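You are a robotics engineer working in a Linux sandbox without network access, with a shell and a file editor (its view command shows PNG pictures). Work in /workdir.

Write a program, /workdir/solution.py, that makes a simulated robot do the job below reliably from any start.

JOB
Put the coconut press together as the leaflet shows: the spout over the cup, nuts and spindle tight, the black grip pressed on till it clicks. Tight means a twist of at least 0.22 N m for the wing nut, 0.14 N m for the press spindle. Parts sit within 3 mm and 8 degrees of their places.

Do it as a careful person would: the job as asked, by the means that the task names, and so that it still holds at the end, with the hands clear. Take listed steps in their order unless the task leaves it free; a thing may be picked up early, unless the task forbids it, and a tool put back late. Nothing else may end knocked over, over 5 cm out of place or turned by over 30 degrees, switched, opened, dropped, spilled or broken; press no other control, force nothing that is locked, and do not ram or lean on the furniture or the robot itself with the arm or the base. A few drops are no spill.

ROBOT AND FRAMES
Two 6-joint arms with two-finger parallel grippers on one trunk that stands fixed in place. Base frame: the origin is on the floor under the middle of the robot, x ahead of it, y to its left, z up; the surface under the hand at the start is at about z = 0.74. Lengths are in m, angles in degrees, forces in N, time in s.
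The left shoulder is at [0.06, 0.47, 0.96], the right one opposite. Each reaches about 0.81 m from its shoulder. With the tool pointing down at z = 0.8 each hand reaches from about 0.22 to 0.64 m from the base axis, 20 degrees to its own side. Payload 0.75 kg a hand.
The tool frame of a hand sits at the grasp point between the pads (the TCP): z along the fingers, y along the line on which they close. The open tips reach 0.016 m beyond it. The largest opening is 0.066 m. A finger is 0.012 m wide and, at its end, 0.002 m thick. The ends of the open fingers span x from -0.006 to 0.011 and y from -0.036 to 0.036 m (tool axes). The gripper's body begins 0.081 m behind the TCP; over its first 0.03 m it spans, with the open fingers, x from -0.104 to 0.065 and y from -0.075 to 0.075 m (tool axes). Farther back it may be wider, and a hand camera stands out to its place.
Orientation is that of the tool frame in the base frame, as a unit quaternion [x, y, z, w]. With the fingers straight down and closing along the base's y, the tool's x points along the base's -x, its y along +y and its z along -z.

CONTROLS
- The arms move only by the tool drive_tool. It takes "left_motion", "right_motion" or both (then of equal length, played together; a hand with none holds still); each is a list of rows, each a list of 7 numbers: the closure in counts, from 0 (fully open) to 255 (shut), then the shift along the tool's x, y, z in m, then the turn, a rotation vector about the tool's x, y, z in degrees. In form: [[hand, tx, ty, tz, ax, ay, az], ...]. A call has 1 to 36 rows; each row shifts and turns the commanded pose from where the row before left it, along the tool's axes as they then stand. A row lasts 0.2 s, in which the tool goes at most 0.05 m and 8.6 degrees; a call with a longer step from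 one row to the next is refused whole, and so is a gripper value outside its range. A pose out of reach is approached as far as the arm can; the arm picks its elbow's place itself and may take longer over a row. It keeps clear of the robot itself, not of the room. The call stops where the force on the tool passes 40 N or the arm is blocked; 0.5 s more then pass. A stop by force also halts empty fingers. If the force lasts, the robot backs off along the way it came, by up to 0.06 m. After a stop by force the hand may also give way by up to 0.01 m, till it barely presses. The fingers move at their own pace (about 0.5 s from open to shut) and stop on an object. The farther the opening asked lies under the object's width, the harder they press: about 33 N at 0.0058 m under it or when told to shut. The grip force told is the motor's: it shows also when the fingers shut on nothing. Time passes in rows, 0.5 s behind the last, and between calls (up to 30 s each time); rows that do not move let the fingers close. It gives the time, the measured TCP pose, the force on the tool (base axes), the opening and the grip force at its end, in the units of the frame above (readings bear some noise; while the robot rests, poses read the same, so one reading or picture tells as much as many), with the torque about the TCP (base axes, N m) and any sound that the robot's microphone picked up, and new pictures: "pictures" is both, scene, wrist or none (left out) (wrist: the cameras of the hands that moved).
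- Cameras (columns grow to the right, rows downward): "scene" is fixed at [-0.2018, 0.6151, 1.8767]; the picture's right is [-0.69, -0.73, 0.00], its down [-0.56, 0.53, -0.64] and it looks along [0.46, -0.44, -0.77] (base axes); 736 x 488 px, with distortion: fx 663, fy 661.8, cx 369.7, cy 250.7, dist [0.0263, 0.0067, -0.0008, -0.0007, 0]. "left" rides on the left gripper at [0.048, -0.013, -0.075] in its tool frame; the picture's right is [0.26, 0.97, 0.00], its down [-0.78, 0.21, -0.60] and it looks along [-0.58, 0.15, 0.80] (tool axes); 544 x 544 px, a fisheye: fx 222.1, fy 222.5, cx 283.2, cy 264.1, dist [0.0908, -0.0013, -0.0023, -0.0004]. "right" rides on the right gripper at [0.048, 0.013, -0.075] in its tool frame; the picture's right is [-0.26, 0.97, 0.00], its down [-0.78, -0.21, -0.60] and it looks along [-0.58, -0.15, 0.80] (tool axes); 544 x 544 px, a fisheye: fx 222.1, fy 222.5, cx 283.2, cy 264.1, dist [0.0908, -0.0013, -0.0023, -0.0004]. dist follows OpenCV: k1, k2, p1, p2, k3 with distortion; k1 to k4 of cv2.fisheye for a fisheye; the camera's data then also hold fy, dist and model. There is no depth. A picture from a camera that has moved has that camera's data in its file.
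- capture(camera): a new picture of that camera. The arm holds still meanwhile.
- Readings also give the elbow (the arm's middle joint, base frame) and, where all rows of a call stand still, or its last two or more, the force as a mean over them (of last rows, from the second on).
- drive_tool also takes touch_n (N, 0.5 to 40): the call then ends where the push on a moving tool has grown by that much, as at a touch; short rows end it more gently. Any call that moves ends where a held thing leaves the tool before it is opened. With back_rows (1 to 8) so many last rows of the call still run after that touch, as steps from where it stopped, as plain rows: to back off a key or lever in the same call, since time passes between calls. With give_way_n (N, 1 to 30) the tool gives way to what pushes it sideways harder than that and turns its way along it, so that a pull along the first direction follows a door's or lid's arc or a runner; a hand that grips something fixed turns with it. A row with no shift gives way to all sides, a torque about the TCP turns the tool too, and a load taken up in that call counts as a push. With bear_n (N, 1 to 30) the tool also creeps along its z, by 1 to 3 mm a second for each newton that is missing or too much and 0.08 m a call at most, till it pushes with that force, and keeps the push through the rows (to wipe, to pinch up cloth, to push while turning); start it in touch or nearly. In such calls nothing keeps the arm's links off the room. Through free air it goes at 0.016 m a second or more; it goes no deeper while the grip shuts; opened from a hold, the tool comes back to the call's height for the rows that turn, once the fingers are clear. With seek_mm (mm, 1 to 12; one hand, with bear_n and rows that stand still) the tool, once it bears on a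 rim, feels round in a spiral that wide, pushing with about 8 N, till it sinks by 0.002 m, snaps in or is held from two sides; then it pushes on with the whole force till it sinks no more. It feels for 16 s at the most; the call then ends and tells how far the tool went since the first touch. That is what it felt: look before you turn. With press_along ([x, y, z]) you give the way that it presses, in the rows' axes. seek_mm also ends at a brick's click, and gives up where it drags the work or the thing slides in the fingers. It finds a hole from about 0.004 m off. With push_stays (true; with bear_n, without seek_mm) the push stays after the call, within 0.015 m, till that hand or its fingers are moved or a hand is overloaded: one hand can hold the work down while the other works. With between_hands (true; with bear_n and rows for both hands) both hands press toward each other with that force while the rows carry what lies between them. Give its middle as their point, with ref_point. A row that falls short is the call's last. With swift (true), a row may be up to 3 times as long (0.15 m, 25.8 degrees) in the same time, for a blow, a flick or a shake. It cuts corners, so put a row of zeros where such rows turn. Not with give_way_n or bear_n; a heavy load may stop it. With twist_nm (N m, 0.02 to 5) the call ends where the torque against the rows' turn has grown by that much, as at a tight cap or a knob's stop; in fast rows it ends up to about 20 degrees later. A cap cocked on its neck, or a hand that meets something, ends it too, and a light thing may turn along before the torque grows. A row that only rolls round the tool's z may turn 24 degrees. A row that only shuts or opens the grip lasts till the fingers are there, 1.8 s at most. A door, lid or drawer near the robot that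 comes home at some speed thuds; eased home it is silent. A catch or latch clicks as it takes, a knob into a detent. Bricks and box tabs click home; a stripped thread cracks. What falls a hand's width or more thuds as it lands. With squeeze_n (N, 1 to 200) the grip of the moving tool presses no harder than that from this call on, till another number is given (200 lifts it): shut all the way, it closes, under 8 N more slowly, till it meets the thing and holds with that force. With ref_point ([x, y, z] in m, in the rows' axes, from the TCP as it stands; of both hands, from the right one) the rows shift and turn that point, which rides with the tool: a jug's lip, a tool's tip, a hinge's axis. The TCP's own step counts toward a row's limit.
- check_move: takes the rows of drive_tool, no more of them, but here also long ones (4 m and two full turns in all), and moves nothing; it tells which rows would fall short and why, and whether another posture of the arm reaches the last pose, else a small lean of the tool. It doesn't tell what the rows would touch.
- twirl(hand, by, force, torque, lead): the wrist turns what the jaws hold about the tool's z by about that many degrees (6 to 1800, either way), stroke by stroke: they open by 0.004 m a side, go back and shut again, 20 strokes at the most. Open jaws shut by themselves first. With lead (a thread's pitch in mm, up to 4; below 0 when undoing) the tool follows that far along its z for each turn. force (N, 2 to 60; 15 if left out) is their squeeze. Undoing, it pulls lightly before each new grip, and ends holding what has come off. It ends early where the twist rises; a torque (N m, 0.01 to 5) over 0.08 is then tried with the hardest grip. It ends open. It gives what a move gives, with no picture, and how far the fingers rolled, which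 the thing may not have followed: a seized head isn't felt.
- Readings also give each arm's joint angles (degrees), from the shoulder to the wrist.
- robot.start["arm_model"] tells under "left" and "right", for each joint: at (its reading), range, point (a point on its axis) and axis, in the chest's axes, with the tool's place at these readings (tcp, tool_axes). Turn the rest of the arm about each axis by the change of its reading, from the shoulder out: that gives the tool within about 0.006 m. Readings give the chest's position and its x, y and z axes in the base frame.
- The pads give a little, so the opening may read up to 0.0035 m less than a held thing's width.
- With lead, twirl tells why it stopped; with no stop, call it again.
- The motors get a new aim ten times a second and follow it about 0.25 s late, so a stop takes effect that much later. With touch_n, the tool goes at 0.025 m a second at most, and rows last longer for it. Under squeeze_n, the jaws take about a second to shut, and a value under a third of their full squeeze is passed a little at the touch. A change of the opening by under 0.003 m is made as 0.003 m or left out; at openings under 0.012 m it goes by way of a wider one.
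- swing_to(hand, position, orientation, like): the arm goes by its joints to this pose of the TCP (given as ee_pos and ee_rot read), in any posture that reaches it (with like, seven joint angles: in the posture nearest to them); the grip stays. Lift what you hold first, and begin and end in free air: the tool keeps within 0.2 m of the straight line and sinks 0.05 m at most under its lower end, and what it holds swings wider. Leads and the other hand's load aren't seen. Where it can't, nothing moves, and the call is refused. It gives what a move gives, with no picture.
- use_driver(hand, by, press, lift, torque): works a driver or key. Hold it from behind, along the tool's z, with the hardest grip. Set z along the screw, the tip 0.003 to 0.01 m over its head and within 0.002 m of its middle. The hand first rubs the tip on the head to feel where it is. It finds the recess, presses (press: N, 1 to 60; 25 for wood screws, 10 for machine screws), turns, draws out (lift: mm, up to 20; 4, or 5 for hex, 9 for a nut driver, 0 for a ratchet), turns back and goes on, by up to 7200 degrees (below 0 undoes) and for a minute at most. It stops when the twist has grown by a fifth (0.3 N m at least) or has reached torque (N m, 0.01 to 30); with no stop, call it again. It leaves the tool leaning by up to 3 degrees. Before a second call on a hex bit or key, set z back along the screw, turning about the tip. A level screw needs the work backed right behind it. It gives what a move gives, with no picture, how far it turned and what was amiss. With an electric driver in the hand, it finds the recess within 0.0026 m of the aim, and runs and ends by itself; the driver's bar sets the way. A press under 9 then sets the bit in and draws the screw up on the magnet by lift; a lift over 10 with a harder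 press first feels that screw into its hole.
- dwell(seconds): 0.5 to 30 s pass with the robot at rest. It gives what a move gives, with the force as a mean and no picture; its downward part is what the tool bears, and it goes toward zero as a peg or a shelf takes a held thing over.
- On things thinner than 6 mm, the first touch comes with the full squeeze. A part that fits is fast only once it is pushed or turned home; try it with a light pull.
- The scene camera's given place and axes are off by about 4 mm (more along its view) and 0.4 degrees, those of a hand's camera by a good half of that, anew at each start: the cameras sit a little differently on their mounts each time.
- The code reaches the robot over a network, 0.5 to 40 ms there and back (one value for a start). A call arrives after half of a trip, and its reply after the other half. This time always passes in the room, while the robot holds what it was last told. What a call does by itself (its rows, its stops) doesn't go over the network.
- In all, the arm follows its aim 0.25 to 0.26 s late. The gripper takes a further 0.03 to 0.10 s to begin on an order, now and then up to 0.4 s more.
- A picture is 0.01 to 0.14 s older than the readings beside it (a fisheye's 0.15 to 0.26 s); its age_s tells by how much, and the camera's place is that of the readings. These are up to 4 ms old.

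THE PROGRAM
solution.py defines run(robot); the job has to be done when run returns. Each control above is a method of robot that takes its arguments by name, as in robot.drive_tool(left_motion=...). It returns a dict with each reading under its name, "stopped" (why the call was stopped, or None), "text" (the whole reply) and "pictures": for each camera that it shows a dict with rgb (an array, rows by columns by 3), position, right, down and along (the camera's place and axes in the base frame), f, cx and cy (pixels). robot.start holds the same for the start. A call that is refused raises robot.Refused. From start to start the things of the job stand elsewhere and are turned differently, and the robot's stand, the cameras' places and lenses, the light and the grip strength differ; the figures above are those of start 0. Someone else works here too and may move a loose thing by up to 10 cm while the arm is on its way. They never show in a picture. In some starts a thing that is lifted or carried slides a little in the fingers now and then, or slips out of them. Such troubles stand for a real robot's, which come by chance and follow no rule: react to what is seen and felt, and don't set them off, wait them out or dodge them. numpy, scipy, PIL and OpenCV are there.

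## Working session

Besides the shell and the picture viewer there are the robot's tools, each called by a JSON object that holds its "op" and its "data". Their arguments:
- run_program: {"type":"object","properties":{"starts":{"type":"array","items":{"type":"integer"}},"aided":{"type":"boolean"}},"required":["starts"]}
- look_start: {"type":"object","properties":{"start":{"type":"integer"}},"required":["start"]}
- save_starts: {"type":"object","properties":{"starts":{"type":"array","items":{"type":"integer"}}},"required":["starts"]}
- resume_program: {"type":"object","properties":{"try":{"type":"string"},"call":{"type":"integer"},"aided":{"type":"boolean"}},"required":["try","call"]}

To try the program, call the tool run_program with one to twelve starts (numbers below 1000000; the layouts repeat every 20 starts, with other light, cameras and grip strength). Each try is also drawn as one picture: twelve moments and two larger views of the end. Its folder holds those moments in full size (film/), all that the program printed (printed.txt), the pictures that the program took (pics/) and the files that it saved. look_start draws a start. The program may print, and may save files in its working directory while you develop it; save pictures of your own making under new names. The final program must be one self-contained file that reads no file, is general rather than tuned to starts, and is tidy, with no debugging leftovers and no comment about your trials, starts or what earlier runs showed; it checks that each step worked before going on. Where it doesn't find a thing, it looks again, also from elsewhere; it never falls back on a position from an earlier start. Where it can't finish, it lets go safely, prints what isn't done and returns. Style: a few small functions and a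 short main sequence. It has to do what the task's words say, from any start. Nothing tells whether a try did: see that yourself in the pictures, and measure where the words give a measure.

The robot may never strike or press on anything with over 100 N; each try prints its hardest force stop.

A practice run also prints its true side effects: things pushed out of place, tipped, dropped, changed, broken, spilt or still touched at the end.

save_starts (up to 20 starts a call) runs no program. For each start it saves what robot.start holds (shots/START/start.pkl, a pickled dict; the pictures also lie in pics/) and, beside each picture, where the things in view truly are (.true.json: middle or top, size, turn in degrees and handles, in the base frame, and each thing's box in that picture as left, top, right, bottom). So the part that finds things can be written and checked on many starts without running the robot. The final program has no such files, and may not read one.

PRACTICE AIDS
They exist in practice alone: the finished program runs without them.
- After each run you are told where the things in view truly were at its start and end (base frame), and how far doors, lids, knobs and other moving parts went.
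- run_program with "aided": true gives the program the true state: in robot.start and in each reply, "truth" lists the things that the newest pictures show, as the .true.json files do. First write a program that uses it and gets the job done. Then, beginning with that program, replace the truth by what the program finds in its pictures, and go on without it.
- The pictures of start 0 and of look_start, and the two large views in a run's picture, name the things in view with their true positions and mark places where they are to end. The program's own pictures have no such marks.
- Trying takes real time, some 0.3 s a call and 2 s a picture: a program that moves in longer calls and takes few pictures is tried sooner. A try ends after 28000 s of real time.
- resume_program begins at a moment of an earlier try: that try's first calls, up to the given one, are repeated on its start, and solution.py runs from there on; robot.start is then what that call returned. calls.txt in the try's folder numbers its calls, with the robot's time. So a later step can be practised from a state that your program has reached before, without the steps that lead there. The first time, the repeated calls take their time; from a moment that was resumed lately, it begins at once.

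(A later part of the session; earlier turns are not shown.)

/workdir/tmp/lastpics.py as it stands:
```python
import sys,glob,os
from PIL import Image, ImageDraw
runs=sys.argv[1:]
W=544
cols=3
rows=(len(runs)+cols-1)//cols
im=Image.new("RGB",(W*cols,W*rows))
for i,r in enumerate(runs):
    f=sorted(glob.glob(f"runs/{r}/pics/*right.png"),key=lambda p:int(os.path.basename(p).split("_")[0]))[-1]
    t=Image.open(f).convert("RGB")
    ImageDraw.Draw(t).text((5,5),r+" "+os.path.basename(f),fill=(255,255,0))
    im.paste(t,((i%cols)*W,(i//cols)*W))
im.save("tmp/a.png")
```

```bash
cd /workdir && cat p/c_shapes.py; ls p/x1[0-9].py | xargs -I{} sh -c 'echo == {}; head -40 {}' | grep -v "^$" | head -120
```

```text
from b_vision import *
# ---------------------------------------------------------------- the things' shapes

def finger_outline(gap):
    shape = Shape(1.2 * MM)
    corners = MM * np.array([(8.8, 0.12, 16.4), (-1.1, 0.12, 16.4), (8.8, 1.76, 16.4), (-1.1, 1.76, 16.4),
                             (13.5, 3.2, -8.8), (13.9, 12.45, -8.8), (-24.2, 6.44, -48), (-24.2, 12, -48)])
    window = MM * np.array([(2.5, 2.0, -3), (-13.3, 6.4, -48), (10.6, 5.8, -42)])
    for side in (1, -1):
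        shape.hull((corners + Y * gap / 2) * [1, side, 1], ANY, [(0, 1), (0, 2), (0, 4), (2, 5), (1, 6)])
        apex, *feet = (window + Y * gap / 2) * [1, side, 1]
        for foot in feet:
            shape.line(apex, foot, ANY, 0.6)
    return shape


def finger_bulk(gap):
    shape = Shape()
    blade = [(9.7, -0.7, 17), (-2, -0.7, 17), (9.7, 2.6, 17), (-2, 2.6, 17),
             (20, 5, -34), (20, 25, -34), (-26, 5.6, -50), (-26, 14, -50)]
    knuckle = [(x, y, z) for y in (5.5, 25)
               for x, z in ((19, -33), (25, -44), (26, -56), (-24, -50), (-24, -75), (24, -75))]
    for side in (1, -1):
        for part in (blade, knuckle):
            shape.hull((np.array(part) * MM + Y * gap / 2) * [1, side, 1])
    return shape


def frame_shape():
    shape = Shape(0.003)
    corners = np.array([[-1, -1], [1, -1], [1, 1], [-1, 1], [-1, -1]]) * [0.1, 0.09]
    for a, b in zip(corners, corners[1:]):
        shape.line([*a, 0.0092], [*b, 0.0092], RED, facing=-1).line([*a, 0.0063], [*b, 0.0063], RED, facing=1)
    shape.circle(0.0277, 0.0722, LIGHT, at=(0, 0.03)).lathe([(0, 0.0722), (0.0277, 0.0722), (0.0285, 0)], (0, 0.03))
    shape.step = 0.0015
    for at in ((-0.075, 0.03), (0.075, 0.03)):
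        for radius, z, kind in ((0.01125, 0.0155, UNRED), (0.0071, 0.1348, LIGHT), (0.00306, 0.204, LIGHT)):
            shape.circle(radius, z, kind, at=at)
        shape.wall(0.0069, 0.016, 0.0069, 0.134, ANY, 0.5, at).wall(0.0039, 0.135, 0.0039, 0.202, ANY, 0.5, at)
        shape.lathe(MM * np.array([(0, 204), (3.06, 204), (3.9, 202), (3.9, 134.8), (7.1, 134.8), (6.9, 0)]), at)
    shape.circle(0.0268, 0.0168, DARK, at=(0, -0.053), facing=-1).circle(0.028, 0.0168, LIGHT, at=(0, -0.053), facing=1)
    shape.step = 0.003
    return shape


def tray_shape():
    shape, points, tangents = Shape(0.005), [], []
    arc = (np.arange(7) + 0.5) / 7 * np.pi / 2
    for quarter in range(4):
        u, v = (0.114, 0.149) if quarter % 2 == 0 else (0.149, 0.114)
        t, axes = np.arange(0.0025 - v, v, 0.005), turn(Z * quarter * np.pi / 2)
        points += [np.c_[u + 0.018 + 0 * t, t, 0.014 + 0 * t] @ axes.T,
                   np.c_[u + 0.018 * np.cos(arc), v + 0.018 * np.sin(arc), 0.014 + 0 * arc] @ axes.T]
        tangents += [np.tile(Y, (len(t), 1)) @ axes.T, np.c_[-np.sin(arc), np.cos(arc), 0 * arc] @ axes.T]
    shape.tubes.append((np.vstack(points), np.vstack(tangents), 0.003, ANY, 1))
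    return shape


def tray_rim(place):
    return apply(place, tray_shape().tubes[0][0])


def vessel(outer, inner, height, floor, step):
    shape = Shape(step).circle(outer, height, LIGHT).circle(inner, height, DARK).circle(inner, floor, ANY, 0.5)
    shape.wall(outer, 0, outer, height, ANY, 0.7).circle(outer, 0.0005, ANY, 0.7)
    return shape.lathe([(outer, 0), (outer, height), (inner, height), (inner, floor), (0, floor)])


def strainer_shape():
    shape = Shape(0.002).circle(0.0266, 0.024, LIGHT).circle(0.0243, 0.024, DARK)
    shape.circle(0.0194, 0.0156, DARK).circle(0.0194, 0.003, LIGHT, 0.5)
    return shape.lathe(MM * np.array([(21, 0), (21, 15), (26.6, 24), (24.3, 24), (19.4, 15.6), (19.4, 3), (0, 3)]))


def pan_shape():
    shape = Shape(0.003).circle(0.052, 0.028, LIGHT).circle(0.0497, 0.028, DARK)
    shape.circle(0.0383, 0.0127, ANY, 0.5).circle(0.0515, 0.0103, ANY, 0.5)
    shape.spout = np.linspace((0, -0.053, 0.0155), (0, -0.075, 0.0142), 12)
    shape.tubes += [(shape.spout, np.tile(-Y * side, (12, 1)), 0.005, UNRED, 3) for side in (1, -1)]
    shape.line((-0.0025, -0.0787, 0.0138), (0.0025, -0.0787, 0.0138), ANY)
    return shape.lathe(MM * np.array([(0, 10.3), (51.5, 10.3), (52, 28), (49.7, 28), (49.5, 12.3), (0, 12.3)]))


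def plunger_shape():
    shape = Shape(0.002).circle(0.032, 0.006, LIGHT).circle(0.0085, 0.038, ANY).circle(0.0085, 0.006, ANY)
    shape.wall(0.0085, 0.006, 0.0085, 0.038, ANY)
    return shape.lathe(MM * np.array([(32, 0), (32, 6), (8.5, 6), (8.5, 38), (0, 38)]))


def spacer_shape():
    shape = Shape(0.0015).circle(0.0093, 0.04, ANY).circle(0.0046, 0.0394, DARK).circle(0.0093, 0, DARK)
    shape.wall(0.0093, 0, 0.0093, 0.04, DARK)
    return shape.lathe(MM * np.array([(9.3, 0), (9.3, 40), (6, 40), (4.6, 39.4)]))


def bar_shape():
    shape = Shape(0.003)
    corners = np.array([[-1, -1], [1, -1], [1, 1], [-1, 1], [-1, -1]]) * [0.094, 0.015]
    for a, b in zip(corners, corners[1:]):
        shape.line([*a, 0.014], [*b, 0.014], ANY)
    shape.step = 0.0015
    for x, radius in ((-0.075, 0.00465), (0, 0.0065), (0.075, 0.00465)):
        shape.circle(radius, 0.014, DARK, at=(x, 0))
    shape.step = 0.003
    return shape.box((-0.094, -0.015, 0), (0.094, 0.015, 0.014))


def washer_shape():
    shape = Shape(0.0015).circle(0.0127, 0.004, ANY).circle(0.00455, 0.004, ANY)
    shape.circle(0.0127, 0, ANY, facing=1).circle(0.00455, 0, ANY)
    return shape.lathe(MM * np.array([(12.7, 0), (12.7, 4), (4.55, 4), (4.55, 0)]))


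def nut_shape():
    shape = Shape(0.001).circle(0.0083, 0.0116, LIGHT).circle(0.0046, 0.0116, DARK)
    shape.circle(0.0082, 0.0005, ANY, 0.5, facing=1).wall(0.0082, 0, 0.0083, 0.0116, ANY, 0.5)
    wing = [(5.7, 11.6), (11.7, 22), (19.5, 22), (20.1, 11.7), (11.9, 3), (8, 2.3)]
    for side in (1, -1):
        faces = [MM * np.array([(side * x, y, z) for x, z in wing]) for y in (-1.6, 1.6)]
        for face in faces:
            for a, b, weight in zip(face, face[1:], (1, 1, 0.5, 0.5, 0.5)):
                shape.line(a, b, ANY, weight)
        shape.line(faces[0][2], faces[1][2], ANY).hull(np.vstack(faces))
    return shape.lathe([(0.0082, 0), (0.0083, 0.0116), (0.0046, 0.0116)])


def spindle_shape():
    shape = Shape(0.0015).circle(0.0146, 0.047, UNBLUE, facing=-1).circle(0.0146, 0.028, UNBLUE, facing=1)
    shape.circle(0.0034, 0.06, ANY).circle(0.0048, 0.0493, ANY).circle(0.0132, 0.0493, ANY, 0.5, facing=1)
    shape.wall(0.0146, 0.028, 0.0146, 0.047, UNBLUE).wall(0.0048, 0.0493, 0.0048, 0.058, ANY)
    profile = [(14.6, 28), (14.6, 47), (13.2, 49.3), (4.8, 49.3), (4.8, 58.5), (3.4, 60), (0, 60)]
    return shape.lathe(MM * np.array(profile))


def star_shape():
    def outline(a, z):
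        radius = 0.0246 - 0.0019 * np.cos(6 * a)
        return np.c_[radius * np.cos(a), radius * np.sin(a), z + 0 * a]

    shape, a = Shape(0.002), (np.arange(78) + 0.5) / 78 * 2 * np.pi
    for z, facing in ((0.0265, -1), (0.0158, 1)):
        shape.fixed.append((outline(a, z), unit(outline(a + 1e-4, z) - outline(a, z)), DARK, 1, facing))
    return shape.lathe(MM * np.array([(10, 0), (10, 16), (20, 16), (20, 26.5), (0, 26.5)]))


== p/x10.py
def truth_of(name, near):
    same = [t for t in TRUTH.get("now", []) if name in t["name"]]
    if same:
        t = min(same, key=lambda t: norm(np.array(t["centre"][:2]) - near[:2]))
        return t["centre"], t["yaw"], t["tilt"], t["foot_top_z"]
def run(robot):
    bench = Bench(robot)
    nut, arm = bench.nuts[0], bench.right
    def tell(tag):
        report(bench, arm, tag); print("      j5 %.1f lag %.2f" % (arm.q[5] / DEG, (arm.aim - arm.q)[5] / DEG), "off", off_seat(bench, nut) * 1e3, "yaw %.1f" % (yaw_of(nut.pose()) / DEG), "TRUE", truth_of("nut", nut.pose()[:3, 3]))
    def see():
        look = bench.look(arm)
        bench.frame.loosen(standing(1, 0.3))
        nut.loosen(standing(0, 15))
        look.sees(bench.frame, 0.35)
        look.sees(nut, 0.3)
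    def nearest(grip):
        return min((level(nut.pose()) @ T @ grip for T in nut.likenesses(nut.period)), key=lambda T: norm(between(arm.pose(), T)[3:]))
    def creep(limit, steps, step=2):
        gap = arm.gap
        for _ in range(steps):
            arm.roll(step * DEG, 3)
            tz = arm.reply["right_wrist_torque"][2]
            print("   j5 %.1f lag %.2f Tz %.2f gap %.1f ff %.1f" % (arm.q[5] / DEG, (arm.aim - arm.q)[5] / DEG, tz, arm.gap * 1e3, arm.reply["right_finger_force"]), arm.force())
            if tz > limit or arm.gap < gap - 0.0008 or arm.reply["stopped"]:
                break
    grip = pointing((0, 0, 0.012 + TIP), -90 * DEG)
    see()
    arm.settle(nearest(grip), 0.0006, 0.0015, (0, 0, 0.008))
    tell("back")
    arm.shut(15)
    arm.roll(90 * DEG, 12); print(arm.roll(100 * DEG - arm.q[5], 4, twist_nm=0.08))
    tell("stopped")
    arm.shut()
    tell("shut")
    creep(0.7, 30)
    bench.look(arm); tell("end")
    arm.preload(np.zeros(6))
== p/x11.py
def screw_on(bench, part, tight, pitch):
    print("PART", part.name)
    arm = part.arm
    turned = fetch(bench, part)
    bring(bench, part, turned)
    checkpoint(bench, part.name + " over")
    if not start_thread(bench, part, turned):
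        print("NOT STARTED")
    for k in range(30):
        before, height, yaw = arm.q[5], off_seat(bench, part)[2], yaw_of(part.pose())
        peak = stroke(arm, tight)
        report(bench, arm, "stroke %d peak %.2f" % (k, peak))
        seat = seat_of(bench, part)
        part.put(None, flat(*seat[:2, 3], seat[2, 3] + height, yaw - (arm.q[5] - before)), spread(1, 1))
        release_on_thread(bench, part, pitch * (arm.q[5] - before) / 2 / np.pi)
        if peak > 0.6 * tight + 0.04:
            break
        take_again(bench, part)
    arm.move(raised(arm.pose(), 0.035), 0.012)
    look = bench.look(arm); look.sees(bench.frame, .35); look.sees(part, 0.3)
    print("   DONE", off_seat(bench, part) * 1e3, _truth_of(part))
    checkpoint(bench, part.name + " done")
def run(robot):
    bench = Bench(robot)
    arm = bench.right
    arm.move(raised(arm.pose(), 0.035), 0.012)
    screw_on(bench, bench.nuts[1], 0.33, 0.00125)
    screw_on(bench, bench.spindle, 0.4, 0.002)
    turned = fetch(bench, bench.star)
    bring(bench, bench.star, turned)
    look_at_work(bench, bench.star)
    checkpoint(bench, "star over")
== p/x12.py
def run(robot):
    bench = Bench(robot)
    arm, star = bench.right, bench.star
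    turned = flat(yaw=yaw_of(star.pose()) - yaw_of(bench.frame.pose()))
    hover(bench, star, turned)
    sink(bench, star, turned, -0.01, 4)
    look_at_work(bench, star)
    print("   on stub", off_seat(bench, star) * 1e3, "tilt %.1f" % (tilt_of(star.pose()) / DEG), _truth_of(star))
    checkpoint(bench, "on stub")
    slack = arm.aim - arm.q
    for push in (4, 8, 12, 16, 20, 24, 28):
        arm.preload(slack + arm.spring(arm.q, -push * Z))
        report(bench, arm, "push %d" % push)
        print(repr(arm.reply["text"][-300:]), [k for k in arm.reply])
        look_at_work(bench, star)
        print("   ", off_seat(bench, star) * 1e3, "tilt %.1f" % (tilt_of(star.pose()) / DEG), _truth_of(star))
    arm.preload(np.zeros(6))
    report(bench, arm, "relaxed")
    arm.open_to(OPEN)
    star.put(bench.frame, inv(bench.frame.pose()) @ star.pose(), spread(1.5, 1.5))
    arm.move(raised(arm.pose(), 0.035), 0.012)
    look = bench.look(arm); look.sees(bench.frame, .35); look.sees(star, 0.3)
    print("   DONE", off_seat(bench, star) * 1e3, _truth_of(star))
    bench.park(arm)
== p/x13.py
def run(robot):
    bench = Bench(robot)
    for nut in bench.nuts:
        screw_on(bench, nut)
    screw_on(bench, bench.spindle)
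    press_on(bench, bench.star)
    bench.park(bench.right)
== p/x14.py
from i_screw import *
def true_of(name, near):
    key = name.split()[-1]
    same = [t for t in TRUTH.get("now", []) if key in t["name"] and "tray" not in t["name"]]
    return min(same, key=lambda t: norm(np.array(t["centre"][:2]) - near[:2])) if same else None
def run(robot):
    bench = Bench(robot)
    rng = np.random.default_rng(int(abs(robot.start["left_ee_pos"][1]) * 1e4))
    for arm in (bench.left, bench.right):
        arm.move(drawn_in(arm, at_height(arm.pose(), HIGH + 0.01)))
    bench.find_tray(bench.left)
    bench.find_frame(bench.right)
    bench.find_tray(bench.right)
    orders = {bench.right: [bench.star, bench.nuts[0], bench.nuts[1], *bench.washers, bench.bar, bench.spindle, *bench.spacers],
```

```bash
cd /workdir && cat p/x14.py; cat p/x15.py | head -70; grep -l "DROP" runs/*/debug.txt; grep -h "DROP" runs/*/debug.txt | cut -c1-200 | head -80
```

```text
from i_screw import *


def true_of(name, near):
    key = name.split()[-1]
    same = [t for t in TRUTH.get("now", []) if key in t["name"] and "tray" not in t["name"]]
    return min(same, key=lambda t: norm(np.array(t["centre"][:2]) - near[:2])) if same else None


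def run(robot):
    bench = Bench(robot)
    rng = np.random.default_rng(int(abs(robot.start["left_ee_pos"][1]) * 1e4))
    for arm in (bench.left, bench.right):
        arm.move(drawn_in(arm, at_height(arm.pose(), HIGH + 0.01)))
    bench.find_tray(bench.left)
    bench.find_frame(bench.right)
    bench.find_tray(bench.right)
    orders = {bench.right: [bench.star, bench.nuts[0], bench.nuts[1], *bench.washers, bench.bar, bench.spindle, *bench.spacers],
              bench.left: [bench.cup, bench.strainer, bench.pan, bench.plunger, bench.basket]}
    for arm, parts in orders.items():
        bench.survey(arm)
        for part in parts:
            try:
                if part.rest is None:
                    continue
                points = bench.obstacles(but=part)
                grips = [T @ g for g in part.grips[:2] for T in turns(part.period)]
                grip = grips[easiest(arm, [way_to_grip(level(part.pose()) @ g) for g in grips], part.width + 0.024, points)[1]]
                pick(bench, part, grip)
                up, tip = rng.uniform(0.02, 0.08), rng.uniform(-6, 6)
                arm.move(raised(arm.pose(), up) @ pose(rng.normal(size=3) * [0.005, 0.005, 0], turn(Y * tip * DEG)))
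                near = part.pose()[:3, 3]
                arm.open_to(min(OPEN, part.width + 0.006))
                arm.drive([np.zeros(6)] * 8)
                part.forget()
                arm.open_to(OPEN)
                bench.go(arm, overview(arm, bench.trays[arm][:2, 3], 0.31, 0), 0.96)
                bench.look(arm)
                t = true_of(part.name, near)
                print("JUDGE", SPY.n, part.name, "fall %.0f tip %.0f" % ((near[2] - part.foot) * 1e3, tip), (np.array(t["centre"]) - near)[:2] * 1e3, t["centre"], t["yaw"], t["tilt"], t["foot_top_z"])
                if t["tilt"] > 5:
                    for swivel in (0, 70):
                        bench.go(arm, overview(arm, t["centre"], 0.19, swivel * DEG), 0.9)
                        bench.look(arm)
            except (Trouble, TypeError) as trouble:
                print("JUDGE", part.name, trouble)
                arm.open_to(OPEN)
                arm.move(drawn_in(arm, raised(arm.pose(), 0.05)))
        bench.park(arm)
from i_screw import *


def run(robot):
    bench = Bench(robot)
    bench.fixtures = [apply(T, tray_shape(ANY).tubes[0][0]) for T in bench.trays.values()]
    for part in (bench.basket, bench.plunger):
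        mount(bench, part, let_go)
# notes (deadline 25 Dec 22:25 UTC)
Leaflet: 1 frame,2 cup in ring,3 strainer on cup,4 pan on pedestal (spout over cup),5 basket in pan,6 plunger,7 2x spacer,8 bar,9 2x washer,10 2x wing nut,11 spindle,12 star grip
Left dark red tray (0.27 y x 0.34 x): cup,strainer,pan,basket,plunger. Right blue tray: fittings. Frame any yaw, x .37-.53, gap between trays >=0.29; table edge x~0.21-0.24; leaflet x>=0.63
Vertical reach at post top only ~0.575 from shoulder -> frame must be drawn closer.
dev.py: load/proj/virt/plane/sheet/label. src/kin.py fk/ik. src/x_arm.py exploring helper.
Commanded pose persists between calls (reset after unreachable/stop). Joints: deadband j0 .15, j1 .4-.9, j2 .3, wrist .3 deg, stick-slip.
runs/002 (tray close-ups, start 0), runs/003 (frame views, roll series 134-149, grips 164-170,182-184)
src/vis.py: View, Shape (edges+occluders), Fit (edge fit). src/models.py: finger_outline (mount calibration; tip x -1.1..8.8, z 16.4, inner face slopes 5.7deg), finger_bulk. dev.bundle() refines shape params. dev.pairs(run) maps pics->log entries; dev.mount_of.
Frame (own axes, x along .2): plate h 8, pedestal r28 top z71 at y=+30, posts x=+-75.7 y=30 (foot r11.6 z14, lower r7 to z134, upper r4 to 204), ring y=-54 r 26..28 z~14. Reading error smooth (joint offsets ~2deg wrist), repeatable .4mm.
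```

```bash
cd /workdir; ls p tmp | head -120; diff solution.py tmp/final_v2.py && echo same; wc -l p/*.py
```

```text
p:
a_geometry.py
b_vision.py
c_shapes.py
d_world.py
e_plan.py
f_bench.py
g_frame.py
h_place.py
i_screw.py
x1.py
x10.py
x11.py
x12.py
x13.py
x14.py
x15.py
x16.py
x17.py
x18.py
x19.py
x2.py
x20.py
x3.py
x4.py
x5.py
x6.py
x7.py
x8.py
x9.py
y_main.py
zz_debug.py

tmp:
a.png
all.py
b.png
bf.py
bn.py
c.png
ck.pkl
e1.py
e2.py
e3.py
e4.py
e5.py
e6.py
ed.py
fall1.py
fall2.py
fall3.py
final.py
final_v1.py
final_v2.py
fr.py
fr2.py
fr3.py
g_frame_pedestal.py
grid.py
held.pkl
k1.py
k2.py
lastpics.py
lint.py
mkheld.py
mksurvey.py
o0
o1
p_ctx10
p_ctx11
p_ctx11b
p_ctx5
p_ctx6
p_ctx7
p_ctx8
p_ctx9
pan1.py
pan2.py
pan3.py
pan4.py
pan5.py
pan6.py
pan7.py
pan8.py
parts.pkl
plan1.py
plan2.py
plan3.py
pobs.pkl
pulls.py
q.py
s1.py
s2.py
s3.py
sc0.png
sc12.png
sc16.png
sc4.png
sc8.png
slides.py
slips.py
sol.py
sp1.py
sp2.py
surveys.pkl
sv1.py
sv2.py
t1.py
t118.py
t118b.py
t118c.py
t2.py
t3.py
t4.py
true2.pkl
true3.pkl
v.py
w1.py
w2.py
w3.py
same
   130 p/a_geometry.py
   353 p/b_vision.py
   145 p/c_shapes.py
   322 p/d_world.py
   133 p/e_plan.py
   196 p/f_bench.py
   155 p/g_frame.py
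   287 p/h_place.py
    98 p/i_screw.py
    56 p/x1.py
    57 p/x10.py
    34 p/x11.py
    24 p/x12.py
     7 p/x13.py
    49 p/x14.py
     8 p/x15.py
    26 p/x16.py
    27 p/x17.py
     6 p/x18.py
    13 p/x19.py
    19 p/x2.py
    17 p/x20.py
    11 p/x3.py
    51 p/x4.py
    36 p/x5.py
     8 p/x6.py
     5 p/x7.py
    31 p/x8.py
    47 p/x9.py
    63 p/y_main.py
   152 p/zz_debug.py
  2566 total
```

```bash
cd /workdir; python3 tmp/lastpics.py 047_start124 047_start125 047_start123; cat runs/047_start123/printed.txt; cat runs/047_start124/printed.txt
```

```text
Starting over: the left hand was stopped: stopped in row 11 (left hand): the held thing left the tool; the commanded pose is now the measured one
Stopped: the strainer is not to be seen. Not finished: cup, strainer, drip pan, basket, plunger; spacers, cross bar, washers; wing nuts; spindle, star grip.
The press is put together.
```

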